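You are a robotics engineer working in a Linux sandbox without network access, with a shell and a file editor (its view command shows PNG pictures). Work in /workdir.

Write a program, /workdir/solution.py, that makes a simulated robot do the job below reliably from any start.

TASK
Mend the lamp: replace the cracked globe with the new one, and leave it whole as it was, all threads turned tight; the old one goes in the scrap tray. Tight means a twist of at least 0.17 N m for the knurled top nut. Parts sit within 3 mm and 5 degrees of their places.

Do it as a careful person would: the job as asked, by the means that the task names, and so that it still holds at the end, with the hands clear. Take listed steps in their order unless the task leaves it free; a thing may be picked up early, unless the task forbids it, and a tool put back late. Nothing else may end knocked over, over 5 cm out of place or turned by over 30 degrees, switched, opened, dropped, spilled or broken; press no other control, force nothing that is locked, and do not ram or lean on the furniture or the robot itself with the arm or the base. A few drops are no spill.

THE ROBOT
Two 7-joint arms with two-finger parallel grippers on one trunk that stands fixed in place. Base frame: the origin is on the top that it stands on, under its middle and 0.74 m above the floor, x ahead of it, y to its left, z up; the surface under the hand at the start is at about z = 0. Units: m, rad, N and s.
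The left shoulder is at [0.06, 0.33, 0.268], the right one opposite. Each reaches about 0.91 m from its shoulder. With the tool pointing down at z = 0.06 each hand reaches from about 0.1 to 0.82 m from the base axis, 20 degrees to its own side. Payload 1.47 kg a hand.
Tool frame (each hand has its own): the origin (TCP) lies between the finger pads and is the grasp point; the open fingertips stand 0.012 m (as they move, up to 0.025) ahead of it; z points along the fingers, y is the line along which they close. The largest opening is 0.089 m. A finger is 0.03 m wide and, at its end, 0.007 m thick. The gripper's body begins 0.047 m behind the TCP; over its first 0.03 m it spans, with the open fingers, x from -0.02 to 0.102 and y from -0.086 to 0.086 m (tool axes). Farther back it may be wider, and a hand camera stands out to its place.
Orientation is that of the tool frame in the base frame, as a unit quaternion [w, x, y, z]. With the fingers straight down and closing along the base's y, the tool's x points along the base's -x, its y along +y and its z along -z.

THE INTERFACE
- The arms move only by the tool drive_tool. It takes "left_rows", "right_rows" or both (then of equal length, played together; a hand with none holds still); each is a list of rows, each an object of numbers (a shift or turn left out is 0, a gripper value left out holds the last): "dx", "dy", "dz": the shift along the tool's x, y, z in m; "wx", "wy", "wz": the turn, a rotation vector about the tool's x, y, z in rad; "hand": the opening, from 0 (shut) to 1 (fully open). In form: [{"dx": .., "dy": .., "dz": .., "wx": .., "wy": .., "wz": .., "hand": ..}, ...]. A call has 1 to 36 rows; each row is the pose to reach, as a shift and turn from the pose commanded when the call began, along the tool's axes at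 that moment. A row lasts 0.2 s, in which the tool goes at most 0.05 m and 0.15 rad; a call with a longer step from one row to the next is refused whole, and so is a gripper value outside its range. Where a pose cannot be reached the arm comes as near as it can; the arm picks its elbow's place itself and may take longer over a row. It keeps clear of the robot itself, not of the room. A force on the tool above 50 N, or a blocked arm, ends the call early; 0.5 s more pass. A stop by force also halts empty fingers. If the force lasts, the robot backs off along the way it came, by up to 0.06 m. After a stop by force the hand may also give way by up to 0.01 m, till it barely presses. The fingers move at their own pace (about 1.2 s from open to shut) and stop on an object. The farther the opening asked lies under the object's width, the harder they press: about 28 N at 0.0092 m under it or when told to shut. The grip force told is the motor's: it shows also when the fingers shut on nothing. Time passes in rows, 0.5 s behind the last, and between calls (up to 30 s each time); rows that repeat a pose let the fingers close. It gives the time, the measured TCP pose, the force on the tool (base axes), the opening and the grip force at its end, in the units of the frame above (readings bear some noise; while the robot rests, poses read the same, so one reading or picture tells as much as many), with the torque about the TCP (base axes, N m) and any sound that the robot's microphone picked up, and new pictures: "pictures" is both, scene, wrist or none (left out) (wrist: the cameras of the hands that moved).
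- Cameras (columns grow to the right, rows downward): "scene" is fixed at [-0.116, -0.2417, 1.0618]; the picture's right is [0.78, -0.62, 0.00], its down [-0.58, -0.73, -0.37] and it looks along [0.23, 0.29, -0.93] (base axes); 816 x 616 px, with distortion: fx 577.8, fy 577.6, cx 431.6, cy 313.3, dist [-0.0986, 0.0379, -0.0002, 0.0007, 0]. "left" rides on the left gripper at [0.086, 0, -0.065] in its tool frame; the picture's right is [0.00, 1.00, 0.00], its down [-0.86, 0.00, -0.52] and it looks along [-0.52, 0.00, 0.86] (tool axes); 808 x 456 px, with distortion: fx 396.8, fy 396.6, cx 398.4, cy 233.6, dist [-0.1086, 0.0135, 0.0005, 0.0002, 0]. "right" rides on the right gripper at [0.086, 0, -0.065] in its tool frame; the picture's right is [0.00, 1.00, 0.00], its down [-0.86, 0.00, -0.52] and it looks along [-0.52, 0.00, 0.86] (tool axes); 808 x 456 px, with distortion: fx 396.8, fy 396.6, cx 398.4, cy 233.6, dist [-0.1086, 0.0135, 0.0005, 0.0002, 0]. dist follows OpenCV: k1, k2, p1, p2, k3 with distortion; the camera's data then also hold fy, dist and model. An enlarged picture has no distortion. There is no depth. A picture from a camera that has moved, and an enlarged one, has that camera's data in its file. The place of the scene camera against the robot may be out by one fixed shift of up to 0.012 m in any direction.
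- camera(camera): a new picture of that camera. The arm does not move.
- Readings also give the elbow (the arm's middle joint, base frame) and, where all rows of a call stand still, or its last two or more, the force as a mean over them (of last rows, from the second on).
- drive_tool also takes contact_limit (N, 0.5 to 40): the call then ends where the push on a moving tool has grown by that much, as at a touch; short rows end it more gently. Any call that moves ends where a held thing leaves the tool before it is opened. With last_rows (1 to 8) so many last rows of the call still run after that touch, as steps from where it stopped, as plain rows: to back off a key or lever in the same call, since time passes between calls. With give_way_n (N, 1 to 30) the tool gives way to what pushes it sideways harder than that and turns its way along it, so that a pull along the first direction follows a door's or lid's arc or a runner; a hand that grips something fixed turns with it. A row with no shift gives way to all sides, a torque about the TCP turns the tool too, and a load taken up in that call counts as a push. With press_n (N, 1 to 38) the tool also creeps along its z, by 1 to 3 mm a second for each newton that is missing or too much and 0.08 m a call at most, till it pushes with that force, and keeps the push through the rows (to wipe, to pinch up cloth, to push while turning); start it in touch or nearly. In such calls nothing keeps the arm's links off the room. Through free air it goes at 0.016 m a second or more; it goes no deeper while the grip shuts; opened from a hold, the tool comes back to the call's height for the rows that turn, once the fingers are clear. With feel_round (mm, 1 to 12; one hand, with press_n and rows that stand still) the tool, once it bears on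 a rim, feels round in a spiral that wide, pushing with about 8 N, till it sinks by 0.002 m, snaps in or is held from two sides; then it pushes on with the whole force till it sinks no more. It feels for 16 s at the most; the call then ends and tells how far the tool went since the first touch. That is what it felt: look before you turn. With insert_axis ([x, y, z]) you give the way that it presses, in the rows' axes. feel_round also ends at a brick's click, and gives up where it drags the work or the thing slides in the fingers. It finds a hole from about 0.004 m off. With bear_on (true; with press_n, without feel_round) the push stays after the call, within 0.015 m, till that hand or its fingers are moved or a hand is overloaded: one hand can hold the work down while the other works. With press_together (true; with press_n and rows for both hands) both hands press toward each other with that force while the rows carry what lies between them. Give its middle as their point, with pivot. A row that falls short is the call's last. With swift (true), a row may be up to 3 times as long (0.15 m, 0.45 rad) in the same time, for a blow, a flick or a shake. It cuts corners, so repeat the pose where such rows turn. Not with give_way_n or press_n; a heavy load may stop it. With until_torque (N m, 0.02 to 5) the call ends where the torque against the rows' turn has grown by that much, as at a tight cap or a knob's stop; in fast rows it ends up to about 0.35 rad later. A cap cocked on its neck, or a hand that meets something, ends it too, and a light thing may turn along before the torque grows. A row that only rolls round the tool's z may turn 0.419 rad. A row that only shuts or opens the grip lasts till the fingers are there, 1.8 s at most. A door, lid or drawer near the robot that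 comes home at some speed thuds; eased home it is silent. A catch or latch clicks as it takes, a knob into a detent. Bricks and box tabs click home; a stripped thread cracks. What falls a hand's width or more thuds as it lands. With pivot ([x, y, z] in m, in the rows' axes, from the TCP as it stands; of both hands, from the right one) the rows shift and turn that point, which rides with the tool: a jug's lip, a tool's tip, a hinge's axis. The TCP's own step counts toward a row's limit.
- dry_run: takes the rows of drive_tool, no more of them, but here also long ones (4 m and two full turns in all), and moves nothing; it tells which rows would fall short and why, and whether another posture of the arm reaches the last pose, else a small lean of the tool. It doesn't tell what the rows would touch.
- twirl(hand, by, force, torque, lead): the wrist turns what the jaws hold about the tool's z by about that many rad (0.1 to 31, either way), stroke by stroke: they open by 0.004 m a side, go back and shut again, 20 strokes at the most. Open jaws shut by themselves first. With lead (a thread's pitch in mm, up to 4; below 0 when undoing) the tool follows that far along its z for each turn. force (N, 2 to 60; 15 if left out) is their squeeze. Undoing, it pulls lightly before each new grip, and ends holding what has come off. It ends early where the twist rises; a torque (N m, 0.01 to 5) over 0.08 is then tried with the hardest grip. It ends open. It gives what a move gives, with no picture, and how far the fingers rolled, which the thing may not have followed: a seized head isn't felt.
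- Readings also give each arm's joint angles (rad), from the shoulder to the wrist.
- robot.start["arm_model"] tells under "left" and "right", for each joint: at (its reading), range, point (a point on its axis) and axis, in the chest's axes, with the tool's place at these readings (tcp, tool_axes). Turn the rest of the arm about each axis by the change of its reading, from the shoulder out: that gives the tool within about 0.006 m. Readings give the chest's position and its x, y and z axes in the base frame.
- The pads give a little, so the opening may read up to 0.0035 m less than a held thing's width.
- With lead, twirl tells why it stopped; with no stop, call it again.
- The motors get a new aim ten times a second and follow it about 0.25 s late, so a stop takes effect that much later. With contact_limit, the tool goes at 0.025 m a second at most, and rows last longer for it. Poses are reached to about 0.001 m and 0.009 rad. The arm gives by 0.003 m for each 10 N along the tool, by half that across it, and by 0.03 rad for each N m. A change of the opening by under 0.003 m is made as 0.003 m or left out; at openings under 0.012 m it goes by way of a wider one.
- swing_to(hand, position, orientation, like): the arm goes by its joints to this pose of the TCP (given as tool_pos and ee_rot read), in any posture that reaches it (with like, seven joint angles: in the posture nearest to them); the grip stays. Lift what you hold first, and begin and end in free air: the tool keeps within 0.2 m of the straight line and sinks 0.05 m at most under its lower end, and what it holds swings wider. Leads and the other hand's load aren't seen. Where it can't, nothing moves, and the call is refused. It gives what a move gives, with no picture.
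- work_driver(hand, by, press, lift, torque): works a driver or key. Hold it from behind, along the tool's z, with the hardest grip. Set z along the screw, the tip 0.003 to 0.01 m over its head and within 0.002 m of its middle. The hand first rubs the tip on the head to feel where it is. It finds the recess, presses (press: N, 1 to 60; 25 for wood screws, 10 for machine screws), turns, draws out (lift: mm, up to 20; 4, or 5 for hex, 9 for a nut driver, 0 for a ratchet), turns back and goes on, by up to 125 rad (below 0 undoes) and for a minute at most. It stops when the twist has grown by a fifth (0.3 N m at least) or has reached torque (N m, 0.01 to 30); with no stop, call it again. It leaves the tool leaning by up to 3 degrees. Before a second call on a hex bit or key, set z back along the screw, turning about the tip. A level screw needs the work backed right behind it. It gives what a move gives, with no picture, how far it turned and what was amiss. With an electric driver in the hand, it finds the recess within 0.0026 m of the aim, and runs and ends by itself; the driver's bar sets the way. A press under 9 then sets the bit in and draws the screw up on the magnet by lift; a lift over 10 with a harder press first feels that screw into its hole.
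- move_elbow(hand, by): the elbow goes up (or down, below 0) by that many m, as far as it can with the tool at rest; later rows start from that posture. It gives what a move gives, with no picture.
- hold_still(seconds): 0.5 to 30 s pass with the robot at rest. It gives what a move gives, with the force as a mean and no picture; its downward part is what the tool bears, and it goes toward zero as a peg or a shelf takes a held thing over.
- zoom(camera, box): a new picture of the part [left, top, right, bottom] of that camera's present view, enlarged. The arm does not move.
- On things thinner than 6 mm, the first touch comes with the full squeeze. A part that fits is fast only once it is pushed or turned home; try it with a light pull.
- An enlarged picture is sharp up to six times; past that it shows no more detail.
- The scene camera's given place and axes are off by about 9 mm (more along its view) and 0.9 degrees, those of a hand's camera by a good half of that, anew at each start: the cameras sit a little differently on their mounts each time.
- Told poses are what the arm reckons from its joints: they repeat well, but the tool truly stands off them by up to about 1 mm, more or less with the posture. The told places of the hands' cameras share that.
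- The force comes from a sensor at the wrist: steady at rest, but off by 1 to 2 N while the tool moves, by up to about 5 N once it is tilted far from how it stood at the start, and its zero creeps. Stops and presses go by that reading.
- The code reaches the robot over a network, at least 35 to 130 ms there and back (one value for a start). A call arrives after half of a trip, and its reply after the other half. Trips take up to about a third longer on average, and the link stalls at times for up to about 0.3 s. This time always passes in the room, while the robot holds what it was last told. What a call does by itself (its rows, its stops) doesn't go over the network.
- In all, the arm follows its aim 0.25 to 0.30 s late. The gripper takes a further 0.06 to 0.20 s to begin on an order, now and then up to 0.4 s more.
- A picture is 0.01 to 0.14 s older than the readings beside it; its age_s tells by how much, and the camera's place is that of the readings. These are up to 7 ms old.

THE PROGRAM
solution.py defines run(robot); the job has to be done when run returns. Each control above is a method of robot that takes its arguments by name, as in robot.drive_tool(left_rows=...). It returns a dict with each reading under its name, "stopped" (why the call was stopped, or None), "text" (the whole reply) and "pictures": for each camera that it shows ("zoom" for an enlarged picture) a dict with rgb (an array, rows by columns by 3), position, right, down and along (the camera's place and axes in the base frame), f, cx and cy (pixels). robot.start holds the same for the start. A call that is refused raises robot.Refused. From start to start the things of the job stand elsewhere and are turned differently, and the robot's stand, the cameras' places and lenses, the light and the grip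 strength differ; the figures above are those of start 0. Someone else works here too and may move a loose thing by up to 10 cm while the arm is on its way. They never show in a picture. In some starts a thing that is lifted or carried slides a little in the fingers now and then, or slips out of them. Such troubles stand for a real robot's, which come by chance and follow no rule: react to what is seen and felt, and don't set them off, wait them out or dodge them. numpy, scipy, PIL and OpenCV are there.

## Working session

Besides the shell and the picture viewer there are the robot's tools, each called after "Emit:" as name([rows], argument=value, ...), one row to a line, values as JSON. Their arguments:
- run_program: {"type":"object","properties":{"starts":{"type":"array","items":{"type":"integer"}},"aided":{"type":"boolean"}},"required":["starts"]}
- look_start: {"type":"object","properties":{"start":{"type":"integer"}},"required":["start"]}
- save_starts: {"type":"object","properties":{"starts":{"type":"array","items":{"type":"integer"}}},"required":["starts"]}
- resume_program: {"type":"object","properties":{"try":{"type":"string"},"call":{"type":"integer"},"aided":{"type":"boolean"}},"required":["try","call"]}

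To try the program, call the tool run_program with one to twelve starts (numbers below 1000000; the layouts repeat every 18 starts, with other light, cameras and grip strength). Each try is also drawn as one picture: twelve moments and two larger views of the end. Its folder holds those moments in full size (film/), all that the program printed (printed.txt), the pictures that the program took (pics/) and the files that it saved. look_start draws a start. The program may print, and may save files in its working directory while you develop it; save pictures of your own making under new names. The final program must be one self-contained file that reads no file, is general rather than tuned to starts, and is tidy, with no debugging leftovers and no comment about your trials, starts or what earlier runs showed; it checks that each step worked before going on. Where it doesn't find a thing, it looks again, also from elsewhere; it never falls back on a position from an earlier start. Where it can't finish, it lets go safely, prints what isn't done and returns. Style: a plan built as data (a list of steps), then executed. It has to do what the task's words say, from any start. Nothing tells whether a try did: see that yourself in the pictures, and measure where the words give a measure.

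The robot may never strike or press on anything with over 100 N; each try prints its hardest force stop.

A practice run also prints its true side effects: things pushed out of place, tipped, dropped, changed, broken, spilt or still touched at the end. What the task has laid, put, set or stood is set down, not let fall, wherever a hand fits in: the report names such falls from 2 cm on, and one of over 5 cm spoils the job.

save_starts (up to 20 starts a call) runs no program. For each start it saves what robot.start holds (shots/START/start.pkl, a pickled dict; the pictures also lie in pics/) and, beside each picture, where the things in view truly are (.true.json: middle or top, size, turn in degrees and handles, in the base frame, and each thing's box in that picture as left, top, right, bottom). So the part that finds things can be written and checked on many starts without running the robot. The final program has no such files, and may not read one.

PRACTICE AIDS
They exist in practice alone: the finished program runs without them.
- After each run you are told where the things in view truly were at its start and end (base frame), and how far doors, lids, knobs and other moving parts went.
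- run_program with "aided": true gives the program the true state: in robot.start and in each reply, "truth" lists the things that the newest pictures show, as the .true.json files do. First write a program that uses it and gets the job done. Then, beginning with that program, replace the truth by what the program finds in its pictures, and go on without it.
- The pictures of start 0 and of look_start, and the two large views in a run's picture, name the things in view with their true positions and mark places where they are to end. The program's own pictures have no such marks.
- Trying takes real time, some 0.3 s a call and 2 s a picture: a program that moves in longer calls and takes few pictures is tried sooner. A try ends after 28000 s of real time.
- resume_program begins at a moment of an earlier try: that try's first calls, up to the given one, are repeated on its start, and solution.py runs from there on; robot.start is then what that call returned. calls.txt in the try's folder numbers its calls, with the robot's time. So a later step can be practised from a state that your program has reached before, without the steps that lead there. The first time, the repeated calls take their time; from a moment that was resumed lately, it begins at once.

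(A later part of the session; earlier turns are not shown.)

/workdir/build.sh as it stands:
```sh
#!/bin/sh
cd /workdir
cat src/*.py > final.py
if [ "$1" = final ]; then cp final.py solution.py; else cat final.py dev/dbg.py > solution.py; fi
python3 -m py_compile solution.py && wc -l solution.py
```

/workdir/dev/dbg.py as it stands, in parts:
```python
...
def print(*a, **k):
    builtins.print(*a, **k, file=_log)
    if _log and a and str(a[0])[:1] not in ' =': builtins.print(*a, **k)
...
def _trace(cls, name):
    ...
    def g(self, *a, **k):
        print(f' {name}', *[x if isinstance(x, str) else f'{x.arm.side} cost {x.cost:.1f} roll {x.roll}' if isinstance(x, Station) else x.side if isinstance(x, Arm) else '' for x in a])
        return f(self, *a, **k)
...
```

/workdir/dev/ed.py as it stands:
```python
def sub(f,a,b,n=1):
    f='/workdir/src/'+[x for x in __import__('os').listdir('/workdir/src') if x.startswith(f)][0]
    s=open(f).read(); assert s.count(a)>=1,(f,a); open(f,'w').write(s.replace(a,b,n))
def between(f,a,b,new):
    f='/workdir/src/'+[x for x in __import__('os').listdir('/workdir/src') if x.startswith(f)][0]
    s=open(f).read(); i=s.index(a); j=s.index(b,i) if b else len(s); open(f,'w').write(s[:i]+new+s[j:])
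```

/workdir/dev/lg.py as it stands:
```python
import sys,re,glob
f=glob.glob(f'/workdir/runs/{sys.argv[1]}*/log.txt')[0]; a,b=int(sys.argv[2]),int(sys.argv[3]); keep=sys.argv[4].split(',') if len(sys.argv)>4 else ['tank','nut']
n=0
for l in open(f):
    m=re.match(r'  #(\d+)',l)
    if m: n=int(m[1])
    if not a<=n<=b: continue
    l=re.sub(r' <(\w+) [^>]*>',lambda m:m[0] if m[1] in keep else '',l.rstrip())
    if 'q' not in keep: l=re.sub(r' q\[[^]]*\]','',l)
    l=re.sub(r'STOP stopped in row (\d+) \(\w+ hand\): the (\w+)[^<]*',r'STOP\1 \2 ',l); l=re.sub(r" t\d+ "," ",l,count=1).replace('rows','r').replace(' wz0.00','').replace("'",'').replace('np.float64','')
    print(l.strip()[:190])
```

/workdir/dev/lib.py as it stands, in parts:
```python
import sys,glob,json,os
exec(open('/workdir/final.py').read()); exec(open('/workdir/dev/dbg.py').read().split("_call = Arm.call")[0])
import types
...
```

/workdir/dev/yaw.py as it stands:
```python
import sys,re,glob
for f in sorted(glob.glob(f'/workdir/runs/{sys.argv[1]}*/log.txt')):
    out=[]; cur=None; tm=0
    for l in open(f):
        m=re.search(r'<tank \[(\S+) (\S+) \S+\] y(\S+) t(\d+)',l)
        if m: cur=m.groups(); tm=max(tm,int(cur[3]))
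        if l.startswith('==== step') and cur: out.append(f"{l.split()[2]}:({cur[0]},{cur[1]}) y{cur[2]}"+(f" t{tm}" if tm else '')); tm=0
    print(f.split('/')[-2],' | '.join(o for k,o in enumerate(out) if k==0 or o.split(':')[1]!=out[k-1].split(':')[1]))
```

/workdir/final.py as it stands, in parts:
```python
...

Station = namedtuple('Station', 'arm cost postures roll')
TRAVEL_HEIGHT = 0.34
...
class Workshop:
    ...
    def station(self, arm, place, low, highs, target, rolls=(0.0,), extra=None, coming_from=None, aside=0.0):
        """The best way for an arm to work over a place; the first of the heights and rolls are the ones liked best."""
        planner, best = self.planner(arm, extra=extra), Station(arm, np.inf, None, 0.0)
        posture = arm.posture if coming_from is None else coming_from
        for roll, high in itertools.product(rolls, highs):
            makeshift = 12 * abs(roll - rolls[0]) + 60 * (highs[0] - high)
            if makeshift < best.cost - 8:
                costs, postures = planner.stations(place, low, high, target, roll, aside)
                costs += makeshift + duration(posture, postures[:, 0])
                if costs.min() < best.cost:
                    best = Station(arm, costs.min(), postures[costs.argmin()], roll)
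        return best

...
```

```bash
cd /workdir; python3 - <<'E'
exec(open('/workdir/dev/ed.py').read())
sub('i',"'arm cost postures roll'","'arm cost postures'")
sub('i',"Station(arm, np.inf, None, 0.0)","Station(arm, np.inf, None)")
sub('i',"postures[costs.argmin()], roll)","postures[costs.argmin()])")
s=open('/workdir/dev/dbg.py').read().replace(" roll {x.roll}","");open('/workdir/dev/dbg.py','w').write(s)
E
grep -n "roll" dev/sim.py | head; ./build.sh; nproc; free -g
```

```text
22:        out={'stopped':None,'fingers rolled':40.}
24:            p,a=s.ch[k].pose(s.q[k][None]); out.update({k+'_tool_pos':p[0],k+'_ee_rot':np.roll(Rotation.from_matrix(a[0]).as_quat(),1),k+'_joint angles':s.q[k],k+'_grip_width':s.w[k]})
1638 solution.py
2
               total        used        free      shared  buff/cache   available
Mem:               3           0           3           0           0           3
Swap:              0           0           0
```

Emit:
run_program(starts=[56,57,59,63,66,67], aided=true)

```text
start 56: the program ran to its end; ended at 644 s after 419 calls; force stops 0; side effects: none; picture: runs/038_start56/film.png
truly, at the start (base frame, m): new globe middle [0.407, 0.001, 0.04], turned 32.0 degrees; lamp shade middle [0.438, -0.198, 0.179], turned 135.0 degrees; vent cowl middle [0.438, -0.198, 0.207], turned 135.0 degrees; knurled top nut middle [0.438, -0.198, 0.224], turned 135.0 degrees; cracked globe middle [0.438, -0.198, 0.134], turned 135.0 degrees; scrap tray top [0.587, -0.428, 0.004], turned 137.0 degrees; lamp leaflet middle [0.31, -0.516, 0.133], turned 133.0 degrees
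truly, at the end (base frame, m): new globe middle [0.438, -0.202, 0.134], turned -11.0 degrees; lamp shade middle [0.438, -0.202, 0.178], turned 146.0 degrees; vent cowl middle [0.438, -0.202, 0.207], turned -41.0 degrees; knurled top nut middle [0.437, -0.201, 0.223], turned -107.0 degrees; cracked globe middle [0.589, -0.428, 0.044], turned 74.0 degrees; scrap tray top [0.587, -0.428, 0.004], turned 137.0 degrees; lamp tank middle [0.437, -0.201, 0.112], turned 121.0 degrees; lamp leaflet middle [0.31, -0.516, 0.133], turned 133.0 degrees; scrap tray middle [0.587, -0.428, 0.02], turned 137.0 degrees
find the lamp, the scrap tray and the new globe: the right camera is set
The lamp is mended.
real 1353 cpu 48 sim 643.3 pics 39 MB 378

start 57: the program ran to its end; ended at 656 s after 421 calls; force stops 0; side effects: none; picture: runs/038_start57/film.png
truly, at the start (base frame, m): new globe middle [0.225, -0.158, 0.04], turned 179.0 degrees; lamp shade middle [0.13, -0.05, 0.179], turned -90.0 degrees; vent cowl middle [0.13, -0.05, 0.207], turned -90.0 degrees; knurled top nut middle [0.13, -0.05, 0.224], turned -90.0 degrees; cracked globe middle [0.13, -0.05, 0.134], turned -90.0 degrees; lamp leaflet middle [0.394, 0.146, 0.133], turned -89.0 degrees
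truly, at the end (base frame, m): new globe middle [0.13, -0.051, 0.134], turned 175.0 degrees; lamp shade middle [0.131, -0.051, 0.178], turned -112.0 degrees; vent cowl middle [0.131, -0.052, 0.207], turned -130.0 degrees; knurled top nut middle [0.13, -0.051, 0.223], turned -117.0 degrees; cracked globe middle [0.135, 0.14, 0.044], turned -70.0 degrees; lamp tank middle [0.13, -0.051, 0.112], turned -91.0 degrees; scrap tray middle [0.138, 0.143, 0.02], turned -70.0 degrees; lamp leaflet middle [0.394, 0.146, 0.133], turned -89.0 degrees
find the lamp, the scrap tray and the new globe: the left camera is set
The lamp is mended.
real 1271 cpu 55 sim 655.6 pics 39 MB 391

start 59: the program ran to its end; ended at 640 s after 420 calls; force stops 0; side effects: none; picture: runs/038_start59/film.png
truly, at the start (base frame, m): new globe middle [-0.003, -0.195, 0.04], turned -37.0 degrees; lamp shade middle [0.13, -0.15, 0.179], turned -90.0 degrees; vent cowl middle [0.13, -0.15, 0.207], turned -90.0 degrees; knurled top nut middle [0.13, -0.15, 0.224], turned -90.0 degrees; scrap tray top [0.242, 0.165, 0.004], turned -79.0 degrees; lamp leaflet middle [0.511, -0.009, 0.133], turned -89.0 degrees
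truly, at the end (base frame, m): lamp shade middle [0.132, -0.152, 0.178], turned -132.0 degrees; vent cowl middle [0.131, -0.152, 0.207], turned -83.0 degrees; knurled top nut middle [0.131, -0.151, 0.223], turned -60.0 degrees; cracked globe middle [0.245, 0.166, 0.044], turned -80.0 degrees; lamp tank middle [0.131, -0.151, 0.112], turned -91.0 degrees
find the lamp, the scrap tray and the new globe: the left camera is set
put the cracked globe in the scrap tray: the tray stands elsewhere
The lamp is mended.
real 1332 cpu 42 sim 640.0 pics 40 MB 376

start 63: the program ran to its end; ended at 656 s after 448 calls; force stops 0; side effects: none; picture: runs/038_start63/film.png
truly, at the start (base frame, m): new globe middle [0.39, 0.502, 0.04], turned 16.0 degrees; lamp shade middle [0.42, 0.3, 0.179], turned 90.0 degrees; vent cowl middle [0.42, 0.3, 0.207], turned 90.0 degrees; knurled top nut middle [0.42, 0.3, 0.224], turned 90.0 degrees; cracked globe middle [0.42, 0.3, 0.134], turned 90.0 degrees; scrap tray top [0.47, 0.041, 0.004], turned 128.0 degrees; lamp leaflet middle [0.218, 0.022, 0.133], turned 96.0 degrees; scrap tray middle [0.47, 0.041, 0.02], turned 128.0 degrees; lamp tank middle [0.42, 0.3, 0.112], turned 90.0 degrees
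truly, at the end (base frame, m): new globe middle [0.419, 0.303, 0.134], turned 9.0 degrees; lamp shade middle [0.419, 0.302, 0.178], turned 109.0 degrees; vent cowl middle [0.419, 0.302, 0.207], turned 62.0 degrees; knurled top nut middle [0.419, 0.303, 0.223], turned -95.0 degrees; cracked globe middle [0.472, 0.038, 0.044], turned -97.0 degrees; lamp tank middle [0.419, 0.303, 0.112], turned 90.0 degrees; lamp leaflet middle [0.219, 0.019, 0.133], turned 96.0 degrees; scrap tray middle [0.47, 0.041, 0.02], turned 128.0 degrees
find the lamp, the scrap tray and the new globe: the left camera is set
put the cowl back: the cowl stands elsewhere
put the cowl back: the cowl stands elsewhere
The lamp is mended.
real 1332 cpu 50 sim 655.5 pics 42 MB 380

start 66: the program ran to its end; ended at 687 s after 447 calls; force stops 0; side effects: none; picture: runs/038_start66/film.png
truly, at the start (base frame, m): new globe middle [0.187, 0.182, 0.04], turned 122.0 degrees; lamp shade middle [0.07, 0.15, 0.179], turned 90.0 degrees; vent cowl middle [0.07, 0.15, 0.207], turned 90.0 degrees; knurled top nut middle [0.07, 0.15, 0.224], turned 90.0 degrees; scrap tray top [0.157, -0.071, 0.004], turned 107.0 degrees
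truly, at the end (base frame, m): lamp shade middle [0.073, 0.15, 0.178], turned 142.0 degrees; vent cowl middle [0.073, 0.15, 0.207], turned 122.0 degrees; knurled top nut middle [0.073, 0.15, 0.223], turned 165.0 degrees; cracked globe middle [0.159, -0.073, 0.044], turned 124.0 degrees; scrap tray top [0.157, -0.071, 0.004], turned 107.0 degrees; lamp tank middle [0.073, 0.15, 0.112], turned 100.0 degrees; lamp leaflet middle [-0.196, 0.009, 0.133], turned 93.0 degrees; scrap tray middle [0.157, -0.071, 0.02], turned 107.0 degrees
find the lamp, the scrap tray and the new globe: the left camera is set
fit the new globe: the right camera is set
The lamp is mended.
real 1493 cpu 67 sim 687.1 pics 42 MB 415

start 67: the program ran to its end; ended at 688 s after 455 calls; force stops 0; side effects: none; picture: runs/038_start67/film.png
truly, at the start (base frame, m): new globe middle [0.203, -0.129, 0.04], turned 165.0 degrees; lamp shade middle [0.22, -0.3, 0.179], turned 90.0 degrees; vent cowl middle [0.22, -0.3, 0.207], turned 90.0 degrees; knurled top nut middle [0.22, -0.3, 0.224], turned 90.0 degrees; cracked globe middle [0.22, -0.3, 0.134], turned 90.0 degrees; scrap tray top [0.195, -0.609, 0.004], turned 100.0 degrees; scrap tray middle [0.195, -0.609, 0.02], turned 100.0 degrees; lamp leaflet middle [-0.076, -0.629, 0.133], turned 92.0 degrees
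truly, at the end (base frame, m): new globe middle [0.223, -0.306, 0.134], turned 139.0 degrees; lamp shade middle [0.223, -0.306, 0.178], turned 149.0 degrees; vent cowl middle [0.224, -0.305, 0.207], turned -18.0 degrees; knurled top nut middle [0.223, -0.305, 0.223], turned 51.0 degrees; cracked globe middle [0.198, -0.613, 0.044], turned 56.0 degrees; scrap tray top [0.195, -0.609, 0.004], turned 100.0 degrees; lamp tank middle [0.223, -0.305, 0.112], turned 75.0 degrees; scrap tray middle [0.195, -0.609, 0.02], turned 100.0 degrees
find the lamp, the scrap tray and the new globe: the left arm fell short
find the lamp, the scrap tray and the new globe: the left camera is set
put the cracked globe in the scrap tray: the right camera is set
put the cowl back: the right arm took another posture than planned
put the cowl back: the right arm took another posture than planned
The lamp is mended.
real 1387 cpu 63 sim 688.4 pics 43 MB 408
```

```bash
cd /workdir; python3 dev/yaw.py 038; for s in 56 57 59 63 66 67; do echo $s; grep -E "T0\.[2-9]" runs/038_start$s/log.txt | grep -oE "w[0-9.]+/[0-9]+ F\[[^]]*\] T[0-9.-]+" | tail -5 | tr '\n' ';'; echo; done; grep -n "<leaf\|<tray" runs/038_start63/log.txt | cut -c1-260; grep -n "stands elsewhere" -B12 runs/038_start63/log.txt | cut -c1-230 | sed 's/ q\[[^]]*\]//'
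```

```text
038_start56 1:(438,-198) y135 | 10:(438,-200) y135 | 11:(437,-201) y122
038_start57 1:(130,-50) y-90 | 10:(130,-52) y-90
038_start59 1:(130,-150) y-90
038_start63 3:(420,299) y92 | 10:(419,302) y92 | 11:(420,302) y90
038_start66 1:(70,150) y90 | 3:(72,150) y103 | 11:(72,151) y101
038_start67 1:(220,-300) y90 | 3:(221,-302) y93 | 10:(223,-302) y89 | 11:(224,-305) y79 | 12:(222,-305) y76
56
w23.2/28 F[-0.1 -0.4 15.1] T0.24;w23.2/28 F[-1.9 -0.5 13.3] T0.30;w23.2/28 F[1.2 0.2 12.2] T0.31;w23.2/28 F[1.0 -0.6 12.3] T0.36;w23.2/28 F[1.0 -0.3 7.6] T0.26;
57
w23.2/27 F[-0.4 -0.4 11.5] T0.21;w23.2/27 F[-0.2 1.1 13.2] T0.26;w23.2/28 F[-0.1 -0.3 11.5] T0.31;w23.5/28 F[-0.3 0.4 13.6] T0.36;w23.5/28 F[-0.6 0.1 7.0] T0.29;
59
w23.0/28 F[0.1 -1.1 11.9] T0.23;w23.0/28 F[-0.5 0.0 14.3] T0.26;w23.0/28 F[-0.5 1.6 13.1] T0.33;w23.0/27 F[-0.4 -0.9 12.2] T0.39;w23.0/28 F[0.0 -0.7 7.9] T0.26;
63
w23.1/28 F[1.0 -1.4 11.4] T0.20;w23.1/28 F[1.1 1.3 13.2] T0.23;w23.1/28 F[-0.2 -1.8 13.3] T0.34;w23.1/28 F[-2.1 0.7 14.1] T0.33;w23.1/28 F[1.9 -0.1 5.9] T0.22;
66
w23.2/28 F[0.3 -1.3 12.4] T0.24;w23.2/28 F[0.2 -0.8 13.8] T0.26;w23.2/28 F[-0.7 -1.6 12.1] T0.32;w23.2/28 F[0.4 -0.7 14.3] T0.35;w23.2/28 F[1.6 0.7 7.9] T0.23;
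67
w23.2/28 F[-1.0 -1.9 13.2] T0.32;w23.2/28 F[0.6 -2.0 11.0] T0.30;w23.7/28 F[-0.2 -0.4 12.9] T0.34;w23.7/28 F[0.0 1.8 12.6] T0.37;w23.7/27 F[-2.9 -0.3 8.3] T0.22;
389:  #272 t419 l swing  p[452.0 185.7 240.4] e[0.5 0.0 -0.9] r[0 1 1] w74.0/0 F[0.1 0.0 -0.5] T0.00 q[-0.99 0.13 1.40 1.94 -0.11 1.43 1.81] like[-1.04 0.18 1.47 1.94 -0.16 1.44 1.85] <leaf [220 20 133] y96 t0>
337-==== step 8 put the cowl back at call 247
338- take left cost 11.5 cowl
339- travel left cost 11.5
340-  #248 t380 l swing  p[353.0 447.6 399.5] e[0.0 -0.3 -0.5] r[1 -3 -2] w68.3/0 F[0.1 -0.5 -0.6] T0.00 like[1.58 0.79 -2.47 1.99 0.47 1.80 1.58]
341-  #249 t382 l swing  p[485.7 464.2 339.5] e[0.5 -0.5 -0.5] r[-4 0 -2] w68.3/0 F[-0.1 -0.3 -0.4] T0.00
342-  #250 camera {'camera': 'left'}
343-    fit cowl v[28] foot[485.2 465.1 0.0] d[0.0 0.3 0.0] tilt[-0 0] found 0.81
344-  #251 t384 l rows8 wz0.00  p[485.0 464.6 53.5] e[-0.2 -0.5 -0.5] r[-4 0 -2] w74.5/0 F[0.2 0.0 -0.2] T0.00 <cowl [542 479 7] y156 t0>
345-  #252 camera {'camera': 'left'} <cowl [546 480 7] y156 t0>
346-    fit cowl v[29] foot[485.6 463.6 0.0] d[0.4 -1.5 -0.0] tilt[-0 0] found 0.07
347-    search cowl v[29] 0.15: 0.75[544 479]
348-    fit cowl v[29] foot[540.7 478.3 0.0] d[-3.0 -0.3 0.0] tilt[-0 -0] found 0.97
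349:put the cowl back: the cowl stands elsewhere
350- recover 
351-  #253 t386 l rows8 wz0.00  p[485.1 465.0 339.5] e[-0.1 -0.1 -0.5] r[-2 -2 -2] w74.5/0 F[0.1 0.0 -0.5] T0.01 <cowl [568 485 7] y156 t0>
352- take left cost 29.8 cowl
353- travel left cost 29.8
354-  #254 t388 l swing  p[540.8 477.8 339.9] e[0.1 -0.5 -0.1] r[-4 4 0] w74.5/0 F[0.2 -0.1 -0.7] T0.00
355-  #255 camera {'camera': 'left'}
356-    fit cowl v[30] foot[545.4 478.3 0.0] d[4.7 0.0 0.0] tilt[-0 -0] found 0.18
357-    search cowl v[30] 0.15: 0.75[572 483]
358-    fit cowl v[30] foot[569.0 484.0 0.0] d[-3.2 1.2 0.0] tilt[0 0] found 0.80
359:put the cowl back: the cowl stands elsewhere
```

View /workdir/runs/038_start63/film.png

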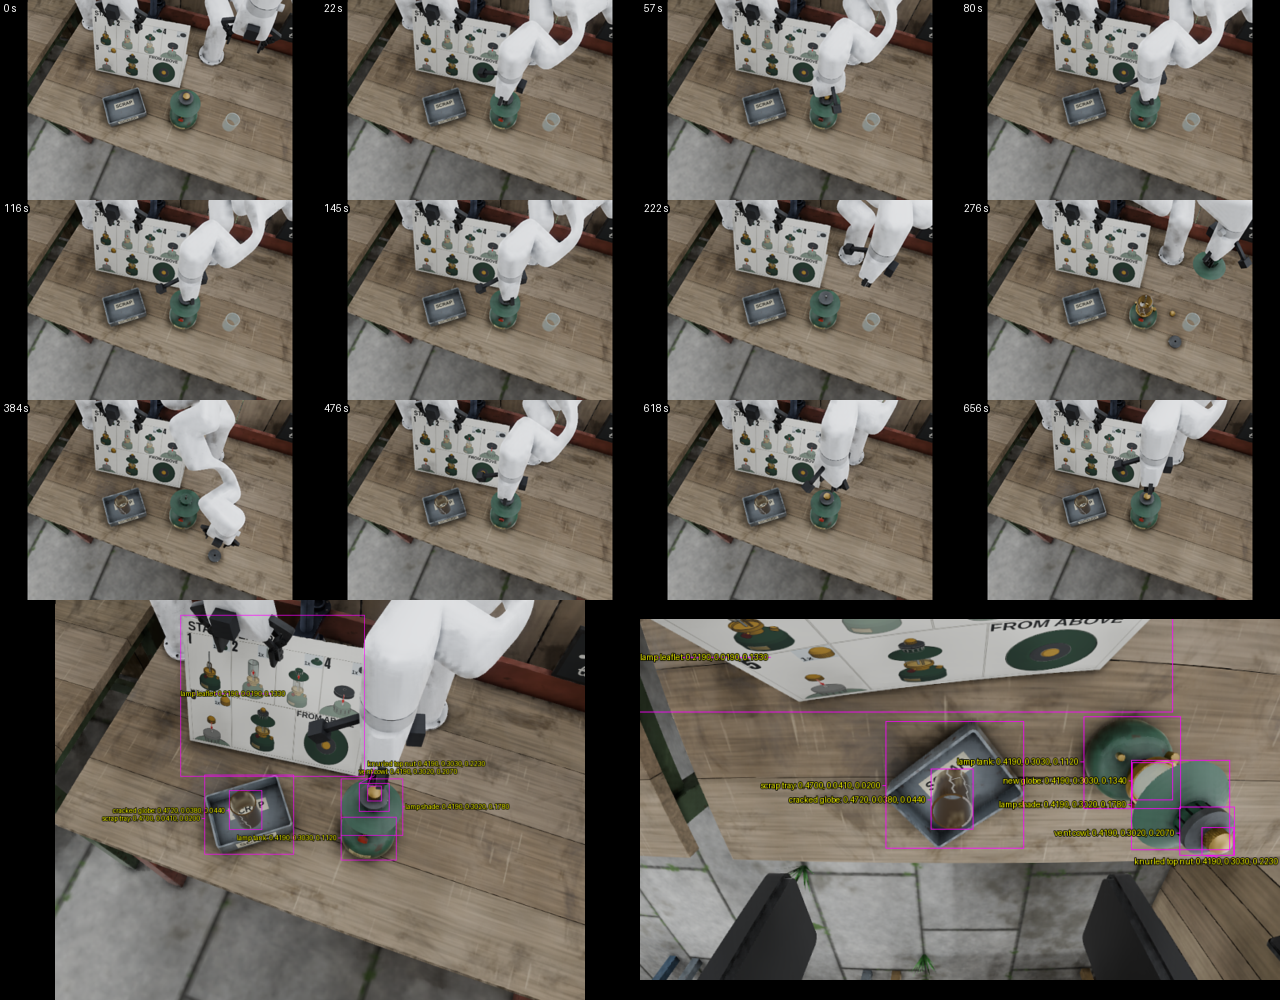

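```bash
cd /workdir; python3 dev/lg.py 038_start63 254 285 tank,nut,leaf,cowl,q | cut -c1-220; echo; python3 dev/lg.py 038_start67 0 16 leaf,q; grep -n "another posture" -B6 -A3 runs/038_start67/log.txt | cut -c1-260; grep -n "stands elsewhere" -B10 runs/038_start59/log.txt | cut -c1-230 | sed 's/ q\[[^]]*\]//'
```

```text
#254 l swing  p[540.8 477.8 339.9] e[0.1 -0.5 -0.1] r[-4 4 0] w74.5/0 F[0.2 -0.1 -0.7] T0.00 q[0.92 0.46 -1.53 1.59 0.46 1.54 2.29]
#255 camera {camera: left}
fit cowl v[30] foot[545.4 478.3 0.0] d[4.7 0.0 0.0] tilt[-0 -0] found 0.18
search cowl v[30] 0.15: 0.75[572 483]
fit cowl v[30] foot[569.0 484.0 0.0] d[-3.2 1.2 0.0] tilt[0 0] found 0.80
put the cowl back: the cowl stands elsewhere
recover
take left cost 35.6 cowl
travel left cost 35.6
#256 l swing  p[569.4 483.3 339.3] e[0.4 -0.7 -0.7] r[1 4 0] w74.5/0 F[0.2 0.0 -0.2] T0.00 q[0.71 0.49 -1.34 1.46 0.48 1.57 2.25]
#257 camera {camera: left}
fit cowl v[31] foot[568.2 484.3 0.0] d[-0.8 0.3 0.0] tilt[-0 0] found 0.85
#258 l r8  p[568.8 484.4 55.1] e[0.6 0.1 1.1] r[0 2 0] w74.5/0 F[0.0 -0.1 -0.4] T0.00 q[0.60 0.76 -1.02 1.93 0.81 0.94 2.03]
#259 camera {camera: left}
fit cowl v[32] foot[567.5 485.1 0.0] d[-0.7 0.8 0.0] tilt[-0 0] found 0.96
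#260 l r7 {contact: 5} p[567.9 485.1 24.4] e[0.4 -0.0 0.4] r[-2 2 0] w74.5/0 F[0.2 -0.3 -0.5] T0.01 q[0.56 0.81 -0.96 1.93 0.86 0.89 2.00]
#261 l r1  p[568.0 485.0 24.2] e[0.5 -0.1 0.2] r[-2 2 0] w53.2/27 F[0.2 -0.3 -0.1] T0.01 q[0.56 0.81 -0.96 1.93 0.86 0.89 2.00]
#262 l r8 wz-0.00  p[568.0 485.2 339.6] e[0.5 0.1 -0.4] r[-2 2 0] w53.2/27 F[0.1 0.0 -0.8] T-0.01 q[0.70 0.48 -1.33 1.47 0.46 1.56 2.25] <cowl [568 485 322] y156 t0>
travel left cost 2.8
#263 l swing  p[420.0 298.0 339.6] e[-0.4 -0.7 -0.4] r[1 -4 -5] w53.2/27 F[0.4 -0.1 -0.8] T0.00 q[0.75 -0.47 -0.51 2.11 -0.23 1.45 1.57] like[0.81 -0.49 -0.56 2.10 -0.25 1.47 1.60] <cowl [42
put_on_lamp left
#264 l r2  p[412.0 272.7 268.1] e[0.0 0.3 -0.4] r[1 -4 0] w53.2/27 F[0.1 -0.2 -0.7] T0.00 q[0.73 -0.47 -0.48 2.32 -0.23 1.25 1.63] <cowl [412 272 251] y64 t0>
#265 camera {camera: left}
fit cowl v[33] foot[412.2 273.2 243.9] d[-0.1 -0.0 0.2] tilt[-4 -1] found 0.84
fit cowl v[33] foot[412.1 272.9 243.6] d[-0.4 -0.1 0.5] tilt[-3 5] found 0.83
fit lamp v[33] foot[420.2 300.4 -0.0] d[-0.1 1.7 0.0] tilt[0 0] found 0.70
#266 l r1  p[420.3 300.7 268.5] e[0.2 0.8 -0.2] r[-0 -3 0] w53.2/27 F[0.1 -0.2 -1.0] T0.00 q[0.70 -0.46 -0.53 2.31 -0.24 1.25 1.56] <cowl [420 300 251] y64 t0>
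#267 l r3 {contact: 5} p[420.2 300.2 253.0] e[0.1 0.3 -0.7] r[-0 -3 0] w53.2/27 F[0.0 0.0 -0.7] T0.00 q[0.72 -0.46 -0.55 2.34 -0.25 1.21 1.57] <cowl [420 300 236] y64 t0>
#268 l r20 {contact: 3.5} p[420.1 300.3 224.3] e[0.0 0.4 10.1] r[-0 -3 0] w53.2/27 F[0.1 -0.1 0.4] T0.00 q[0.71 -0.43 -0.56 2.41 -0.25 1.12 1.56] STOP17 force <cowl [420 300 207] y64 t0>
#269 l r1  p[420.1 300.3 224.3] e[0.0 0.4 0.0] r[-0 -3 0] w74.0/0 F[0.2 -0.2 -0.3] T0.00 q[0.71 -0.43 -0.56 2.41 -0.25 1.12 1.56]
#270 l r3  p[420.0 300.0 339.7] e[-0.1 0.1 -0.3] r[1 -4 0] w74.0/0 F[0.1 -0.1 -0.7] T0.00 q[0.72 -0.47 -0.50 2.11 -0.22 1.45 1.56]
==== step 9 start the top nut on its thread at call 270
take left cost 15.8 top nut
travel left cost 15.8
#271 l swing  p[500.5 219.8 299.2] e[0.0 0.1 -0.4] r[1 6 -4] w74.0/0 F[0.1 -0.1 -0.4] T-0.01 q[0.87 -0.26 -0.63 2.10 -0.01 1.09 1.67] like[0.94 -0.28 -0.69 2.11 -0.04 1.08 1.69]
#272 l swing  p[452.0 185.7 240.4] e[0.5 0.0 -0.9] r[0 1 1] w74.0/0 F[0.1 0.0 -0.5] T0.00 q[-0.99 0.13 1.40 1.94 -0.11 1.43 1.81] like[-1.04 0.18 1.47 1.94 -0.16 1.44 1.85] <leaf [220 20 133
#273 l swing  p[417.4 208.8 400.0] e[-0.4 0.1 0.0] r[-2 -4 -1] w74.0/0 F[0.0 0.0 -0.2] T0.00 q[-1.91 0.44 2.47 1.86 -0.27 1.63 1.97] like[-1.99 0.41 2.52 1.85 -0.23 1.62 1.94]
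#274 l swing  p[365.1 418.7 340.7] e[0.5 -0.9 0.7] r[0 3 -4] w74.0/0 F[0.2 -0.2 -0.3] T0.00 q[-2.22 0.89 2.40 2.17 -0.55 1.69 1.78]
#275 camera {camera: left}
fit nut v[34] foot[364.3 418.6 0.0] d[-0.2 -1.0 0.0] tilt[-0 0] found 0.90
#276 l r8  p[364.6 418.5 58.2] e[0.3 -0.1 -0.6] r[-1 1 -4] w45.2/0 F[0.3 -0.1 -0.3] T0.00 q[-2.10 0.76 1.71 2.70 -1.04 0.91 1.92]
#277 camera {camera: left}
fit nut v[35] foot[364.4 419.9 0.0] d[0.1 1.3 0.0] tilt[0 0] found 0.88
#278 l r7 {contact: 5} p[364.9 420.0 27.6] e[0.5 0.1 -0.2] r[0 3 -4] w45.2/0 F[0.3 -0.2 -0.4] T0.01 q[-1.99 0.71 1.53 2.69 -1.13 0.81 1.96]
#279 l r1  p[364.7 419.9 27.5] e[0.3 -0.0 -0.3] r[0 3 -4] w24.0/28 F[0.2 -0.3 -0.3] T0.00 q[-1.99 0.71 1.53 2.70 -1.13 0.81 1.96]
#280 l r8  p[364.6 420.2 340.2] e[0.2 0.3 0.2] r[-1 1 -4] w24.0/28 F[0.1 -0.1 -1.0] T0.00 q[-2.23 0.89 2.40 2.18 -0.55 1.68 1.77] <nut [364 419 322] y8 t0>
travel left cost 7.4
#281 l swing  p[398.3 234.1 543.3] e[0.3 -0.7 0.2] r[1 -2 -0] w24.0/28 F[0.4 -0.2 -1.4] T0.00 q[-1.78 0.27 2.35 1.25 -0.22 2.07 1.53] like[-1.87 0.24 2.40 1.26 -0.19 2.06 1.51] <nut [398 233
REFUSED swing_to it found no way there; nothing moved
#281 l swing  p[398.3 234.1 543.3] e[-21.9 -66.3 203.3] r[1 -2 270] w24.0/28 F[0.4 -0.2 -1.4] T0.00 q[-1.78 0.27 2.35 1.25 -0.22 2.07 1.53] like[0.70 -0.46 -0.48 2.10 -0.21 1.45 1.07] <nut [
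REFUSED swing_to it found no way there; nothing moved
#281 l swing  p[398.3 234.1 543.3] e[-46.1 13.5 167.6] r[-348 -137 117] w24.0/28 F[0.4 -0.2 -1.4] T0.00 q[-1.78 0.27 2.35 1.25 -0.22 2.07 1.53] like[-0.54 -0.10 0.93 1.68 -0.21 1.76 1.30] <n
#282 l swing  p[445.1 205.3 419.0] e[0.0 0.4 -0.4] r[2 -0 0] w24.0/27 F[0.0 -0.5 -1.1] T0.00 q[-1.16 0.09 1.65 1.47 -0.22 1.91 1.43] <nut [442 208 401] y-19 t15>
#283 l swing  p[444.5 220.5 376.0] e[0.1 -0.1 0.3] r[1 -1 -1] w24.0/28 F[0.2 -0.1 -0.8] T0.03 q[-0.54 -0.10 0.93 1.68 -0.21 1.76 1.30] <nut [442 226 359] y-20 t21>
#284 l swing  p[430.2 263.6 381.2] e[0.5 0.1 0.2] r[-1 1 -2] w24.0/28 F[0.3 -0.4 -0.7] T0.03 q[0.07 -0.28 0.24 1.89 -0.21 1.61 1.18] <nut [429 268 364] y-24 t16>
#285 l swing  p[420.5 300.2 340.5] e[0.3 -0.2 0.5] r[3 -3 -2] w24.0/28 F[0.5 -0.1 -0.7] T0.00 q[0.65 -0.45 -0.44 2.10 -0.19 1.45 1.05] <nut [420 300 322] y-31 t0>
put_on_lamp left

==== step 0 find the lamp, the scrap tray and the new globe at call 0
hunt lamp
search lamp v[0, 1, 2] 0.75: 0.74[201 -297] 0.66[93 -147] 0.66[99 -147]
hunt tray
search Tray v[0, 1, 2] 0.75: 0.68[183 -621] 0.50[171 -621] 0.47[177 -615]
hunt new globe
search new v[0, 1, 2] 0.75: 0.68[189 -147] 0.20[171 -627] 0.16[-297 -525]
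travel left cost 47.6
#1 r swing  p[260.8 -411.7 550.5] e[-0.8 0.0 0.5] r[-2 -1 -0] w88.8/0 F[0.4 -0.1 -0.3] T0.00 q[-0.11 -0.55 -0.12 1.54 -0.08 2.15 2.02]
#2 r swing  p[237.6 -247.1 550.4] e[-0.2 0.6 0.4] r[-4 2 0] w88.8/0 F[0.0 0.0 -0.1] T-0.01 q[0.24 -0.59 0.08 1.56 0.05 2.17 2.43]
#3 r swing  p[44.2 -111.6 603.0] e[-0.1 0.1 -0.1] r[4 -2 -0] w88.8/0 F[0.0 -0.4 0.2] T-0.01 q[1.46 -0.39 0.02 1.22 0.14 2.29 1.94] like[1.51 -0.39 -0.00 1.22 0.13 2.30 1.95]
#4 r swing  p[-3.8 -56.6 549.7] e[0.0 0.7 -0.3] r[-4 -4 0] w88.8/0 F[-0.1 -0.1 -0.3] T0.00 q[1.71 -0.36 0.06 1.42 0.02 2.09 1.88] like[1.80 -0.36 0.00 1.42 0.00 2.09 1.91]
#5 l swing  p[200.9 -296.9 309.9] e[-0.1 0.1 -0.1] r[0 -0 1] w88.8/0 F[0.0 0.2 0.3] T0.00 q[1.29 0.71 0.12 0.80 -0.07 1.64 0.95]
#6 camera {camera: left}
search lamp v[3] 0.15: 0.77[220 -302] 0.13[292 -302] 0.12[169 -344]
calibrate left lamp
#7 l r19 wz2.45  p[216.3 -300.8 288.8] e[-4.2 0.7 6.0] r[0 -2 548] w88.8/0 F[-0.2 0.2 0.3] T0.00 q[1.14 0.75 0.40 0.83 -0.27 1.60 -0.90] left hand out of reach, approached as far as the arm 
find the lamp, the scrap tray and the new globe: the left arm fell short
recover
#8 l r1  p[217.0 -300.7 299.5] e[0.7 0.1 -0.5] r[0 0 0] w88.8/0 F[-0.1 0.1 -0.2] T0.01 q[1.16 0.77 0.40 0.76 -0.27 1.65 -0.90]
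travel left cost 22.8
#9 l swing  p[358.5 -213.1 363.8] e[0.0 -0.8 -0.0] r[2 -0 1] w88.8/0 F[-0.3 -0.1 0.3] T0.00 q[1.05 0.61 0.05 0.79 -0.04 1.71 -1.15]
#10 l swing  p[221.5 -301.9 279.6] e[1.0 -0.4 -0.4] r[1 -2 1] w88.8/0 F[0.0 -0.3 0.1] T0.00 q[1.32 0.72 -0.00 0.87 0.00 1.56 -0.80]
#11 camera {camera: left}
search lamp v[4] 0.15: 0.74[219 -294] 0.10[309 -285]
calibrate left lamp
#12 l r19 wz-2.45  p[219.2 -293.8 283.2] e[0.2 0.2 0.4] r[-0 2 -2] w88.8/0 F[0.0 0.0 -0.2] T0.00 q[1.52 0.69 -0.39 0.94 0.25 1.55 1.54]
#13 camera {camera: left}
#14 l r11 wz1.40  p[220.7 -301.7 280.1] e[0.2 -0.2 0.1] r[3 1 0] w88.8/0 F[-0.6 -0.7 0.0] T-0.01 q[1.39 0.73 -0.13 0.86 0.09 1.56 0.22]
#15 camera {camera: left}
fit lamp v[4, 5, 6] foot[219.8 -300.0 -0.0] d[0.8 -6.0 -0.0] tilt[0 0] found 0.85 mount[-1.6 -2.4 -2.3 -6.3 -1.6 -1.0]
find the lamp, the scrap tray and the new globe: the left camera is set
recover
#16 l r1 wz-0.00  p[220.8 -301.5 280.3] e[0.3 0.0 0.3] r[3 1 1] w88.8/0 F[-0.5 -0.3 0.0] T-0.01 q[1.39 0.72 -0.14 0.86 0.09 1.57 0.22]
369-  #262 t406 r swing  p[261.0 -525.7 449.6] e[55.1 135.8 28.9] r[100 -417 985] w52.8/27 F[0.3 -0.1 -1.5] T0.07 q[0.01 -0.32 -0.82 1.64 0.18 2.15 0.60] like[0.24 0.17 -1.70 1.47 0.33 2.10 0.97] <cowl [261 -516 436] y26 t33>
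370-  #263 t407 r swing  p[252.0 -597.1 415.7] e[1.0 -0.3 -0.6] r[4 -1 -2] w52.8/28 F[0.4 -0.5 -1.8] T0.08 q[0.08 -0.09 -1.19 1.56 0.26 2.13 0.75] like[0.14 -0.11 -1.22 1.56 0.24 2.13 0.77] <cowl [253 -588 401] y0 t35>
371-  #264 t408 r swing  p[217.4 -651.5 414.4] e[0.9 0.2 0.2] r[-3 -0 -1] w52.8/27 F[0.1 -0.1 -1.8] T0.04 q[0.24 0.11 -1.62 1.49 0.31 2.10 0.93] <cowl [219 -645 398] y-25 t28>
372-  #265 t410 r swing  p[175.2 -678.0 458.2] e[0.6 -0.1 -0.4] r[0 3 2] w52.8/28 F[-0.1 -0.1 -1.3] T0.02 q[0.29 0.35 -1.98 1.42 0.39 2.09 1.07] <cowl [176 -676 440] y-50 t15>
373-  #266 t412 r swing  p[150.7 -669.4 521.1] e[-0.2 -0.3 0.1] r[-2 0 1] w52.8/28 F[0.2 -0.2 -0.9] T0.02 q[0.34 0.53 -2.27 1.37 0.46 2.08 1.18] <cowl [150 -672 502] y-67 t0>
374-  #267 t415 r swing  p[218.7 -304.4 339.6] e[-0.1 -0.3 -0.4] r[2 4 1] w52.8/28 F[0.0 -0.2 -0.9] T0.02 q[2.37 1.26 -2.79 2.45 0.35 1.91 1.70] like[1.31 1.66 -2.79 2.35 0.52 2.39 0.78] <cowl [220 -305 320] y-28 t1>
375:put the cowl back: the right arm took another posture than planned
376- recover 
377- travel right cost 25.0
378-  #268 t418 r swing  p[162.1 -467.7 432.4] e[0.2 -0.6 0.1] r[0 0 -0] w52.8/28 F[-0.1 -0.2 -0.3] T0.01 q[1.28 1.27 -2.90 2.24 0.35 1.88 2.03] like[1.36 1.25 -2.90 2.25 0.31 1.85 2.09] <cowl [164 -474 414] y-108 t15>
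379-  #269 t419 r swing  p[218.6 -303.8 339.7] e[-0.2 0.3 -0.3] r[-2 1 -6] w52.8/28 F[0.1 -0.2 -1.1] T0.02 q[1.51 1.59 -2.75 2.38 0.52 2.29 2.58] like[1.31 1.66 -2.79 2.35 0.52 2.39 2.38] <cowl [221 -306 320] y-120 t0>
380:put the cowl back: the right arm took another posture than planned
381- recover 
382- travel right cost 26.3
383-  #270 t424 r swing  p[81.0 -470.7 395.8] e[-0.2 -0.3 -0.3] r[-3 -2 -1] w52.8/27 F[0.3 -0.1 -0.9] T0.02 q[1.01 1.13 -2.89 2.27 0.20 1.98 0.10] like[1.06 1.12 -2.90 2.27 0.18 1.97 0.14] <cowl [81 -473 377] y-16 t3>
250-  #193 t293 l rows1 wz0.00  p[131.5 -151.0 182.6] e[0.5 0.2 0.6] r[-1 2 -1] w57.9/28 F[-0.4 0.0 0.4] T0.00
251-  #194 t296 l rows11 wz-0.00 {'contact': np.float64(7.2)} p[131.4 -150.9 197.1] e[0.4 0.3 0.5] r[-1 4 -1] w57.9/28 F[-0.4 -0.1 -0.7] T-0.01 <old [131 -151 149] y-89 t0>
252-  #195 t297 l rows4 wz-0.00  p[131.0 -150.7 340.1] e[0.0 0.5 0.1] r[1 2 -1] w57.9/27 F[-0.2 -0.1 -0.9] T0.00 <old [131 -151 292] y-89 t0>
253- travel left cost 11.4
254-  #196 t300 l swing  p[250.2 190.9 340.3] e[-0.3 0.4 0.3] r[-0 -0 3] w57.9/27 F[-0.2 -0.1 -0.8] T0.00 <old [250 190 292] y-76 t0>
255- put_in_tray left
256-  #197 camera {'camera': 'left'}
257-    fit old v[20] foot[250.2 190.5 252.2] d[-0.3 0.3 0.1] tilt[-0 -0] found 0.68
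258-    fit old v[20] foot[250.1 190.4 252.1] d[-0.5 0.3 0.2] tilt[-1 -1] found 0.72
259-    search Tray v[20] 0.15: 0.56[240 162] 0.56[240 162] 0.47[255 174]
260:put the cracked globe in the scrap tray: the tray stands elsewhere
```

```bash
cd /workdir; cat > dev/slides.py <<'E'
import sys,re,glob,numpy as np
nom={'old':48,'new':48,'shade':31.2,'cowl':17,'nut':18.4}
for f in sorted(glob.glob(f'/workdir/runs/{sys.argv[1]}*/log.txt')):
    out=[]; seen={}
    for l in open(f):
        m=re.match(r'  #(\d+) t\d+ (\w) .*? p\[(\S+) (\S+) (\S+)\].* w(\S+)/(\d+)',l)
        if not m or int(m[7])<15: continue
        p=np.array(m.groups()[2:5],float)
        for n,x,y,z,t in re.findall(r'<(old|new|shade|cowl|nut) \[(\S+) (\S+) (\S+)\] y\S+ t(\d+)',l):
            d=np.linalg.norm(p-np.array([x,y,z],float))
            if abs(d-nom[n])<25 and abs(float(m[6])-{'old':57.5,'new':57.5,'shade':43.5,'cowl':53,'nut':24}[n])<3: seen.setdefault(n,[]).append((d-nom[n],m[1],np.linalg.norm(p[:2]-np.array([x,y],float)) if t=='0' else 0))
    print(f.split('/')[-2],' | '.join(f"{n} {min(v)[0]:.1f}..{max(v)[0]:.1f}(#{max(v)[1]}) xy{max(x[2] for x in v):.1f}" for n,v in seen.items()))
E
python3 dev/slides.py 038; python3 dev/slides.py 036;  python3 dev/slides.py 024
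```

```text
038_start56 nut -1.7..0.8(#311) xy2.6 | cowl -0.5..1.5(#248) xy1.7 | shade -0.7..0.1(#232) xy1.4 | old -0.5..0.7(#201) xy1.8 | new 0.5..1.3(#214) xy2.3
038_start57 nut -1.4..0.4(#399) xy1.1 | cowl -0.2..0.8(#248) xy1.3 | shade 0.0..2.3(#234) xy1.3 | old -0.4..0.9(#200) xy1.0 | new -0.2..0.3(#215) xy0.6
038_start59 nut -0.5..0.8(#261) xy1.5 | cowl -0.6..0.9(#245) xy1.2 | shade -0.9..0.5(#234) xy0.9 | old -0.3..0.3(#196) xy0.9 | new -0.2..0.6(#216) xy1.1
038_start63 nut -0.8..0.5(#149) xy2.2 | cowl -0.1..0.7(#166) xy1.5 | shade -0.4..0.9(#189) xy1.5 | old -0.6..0.5(#201) xy2.0 | new -0.2..0.6(#229) xy2.4
038_start66 nut -1.0..6.1(#162) xy1.8 | cowl -0.8..1.1(#268) xy1.3 | shade -0.6..6.2(#192) xy1.3 | old -0.2..0.4(#204) xy1.1 | new -0.3..0.6(#233) xy1.1
038_start67 nut -1.2..1.1(#315) xy2.8 | cowl -0.3..3.0(#273) xy3.3 | shade -0.2..0.8(#249) xy1.0 | old -1.3..-0.4(#210) xy1.4 | new -0.4..0.3(#228) xy1.9
036_start36 nut -1.0..0.4(#221) xy3.6 | cowl -0.6..0.8(#202) xy1.3 | shade -0.7..2.0(#141) xy1.4 | old -0.4..0.1(#153) xy0.6 | new 0.0..0.3(#174) xy1.3
036_start49 nut -0.8..1.0(#298) xy4.8 | cowl -0.3..1.3(#126) xy1.8 | shade -0.5..0.4(#141) xy1.1 | old -0.2..0.5(#166) xy1.4 | new 0.1..0.5(#185) xy1.4
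036_start55 nut -1.3..4.7(#97) xy11.4 | cowl -0.5..0.5(#174) xy2.0 | shade -0.5..0.5(#231) xy1.2 | old -0.9..0.0(#201) xy1.6 | new 0.0..0.8(#217) xy1.2
024_start36 nut -2.8..1.2(#46) xy0.0 | cowl -0.1..0.6(#57) xy1.1 | shade -0.3..0.5(#75) xy1.7 | old -0.6..2.9(#106) xy1.1
024_start37 nut -1.7..0.7(#45) xy1.5 | cowl -0.5..0.5(#137) xy0.7 | shade -0.4..0.5(#122) xy1.1 | old 0.1..0.6(#87) xy1.2 | new -0.2..0.4(#108) xy0.9
024_start41 nut -3.2..-1.1(#155) xy2.0 | cowl -0.6..0.7(#61) xy1.4 | shade -0.6..1.1(#78) xy1.9 | old -0.4..0.5(#91) xy0.5 | new -0.1..0.5(#107) xy1.4
024_start45 nut -1.4..-0.2(#42) xy1.3 | cowl -0.5..0.4(#61) xy1.0 | shade -0.5..0.7(#72) xy1.1 | old -0.4..0.4(#87) xy0.6 | new -0.1..0.5(#110) xy0.9
024_start48 nut -1.5..0.1(#52) xy0.9 | cowl -0.1..1.0(#151) xy0.9 | shade -0.3..1.2(#137) xy1.0 | old 0.3..0.7(#103) xy1.1 | new 0.7..1.3(#119) xy0.8
024_start49 nut -0.7..0.4(#44) xy1.0 | cowl 0.3..0.8(#62) xy1.0 | shade -1.6..-0.8(#73) xy0.8 | old -1.2..-0.2(#98) xy0.8
```

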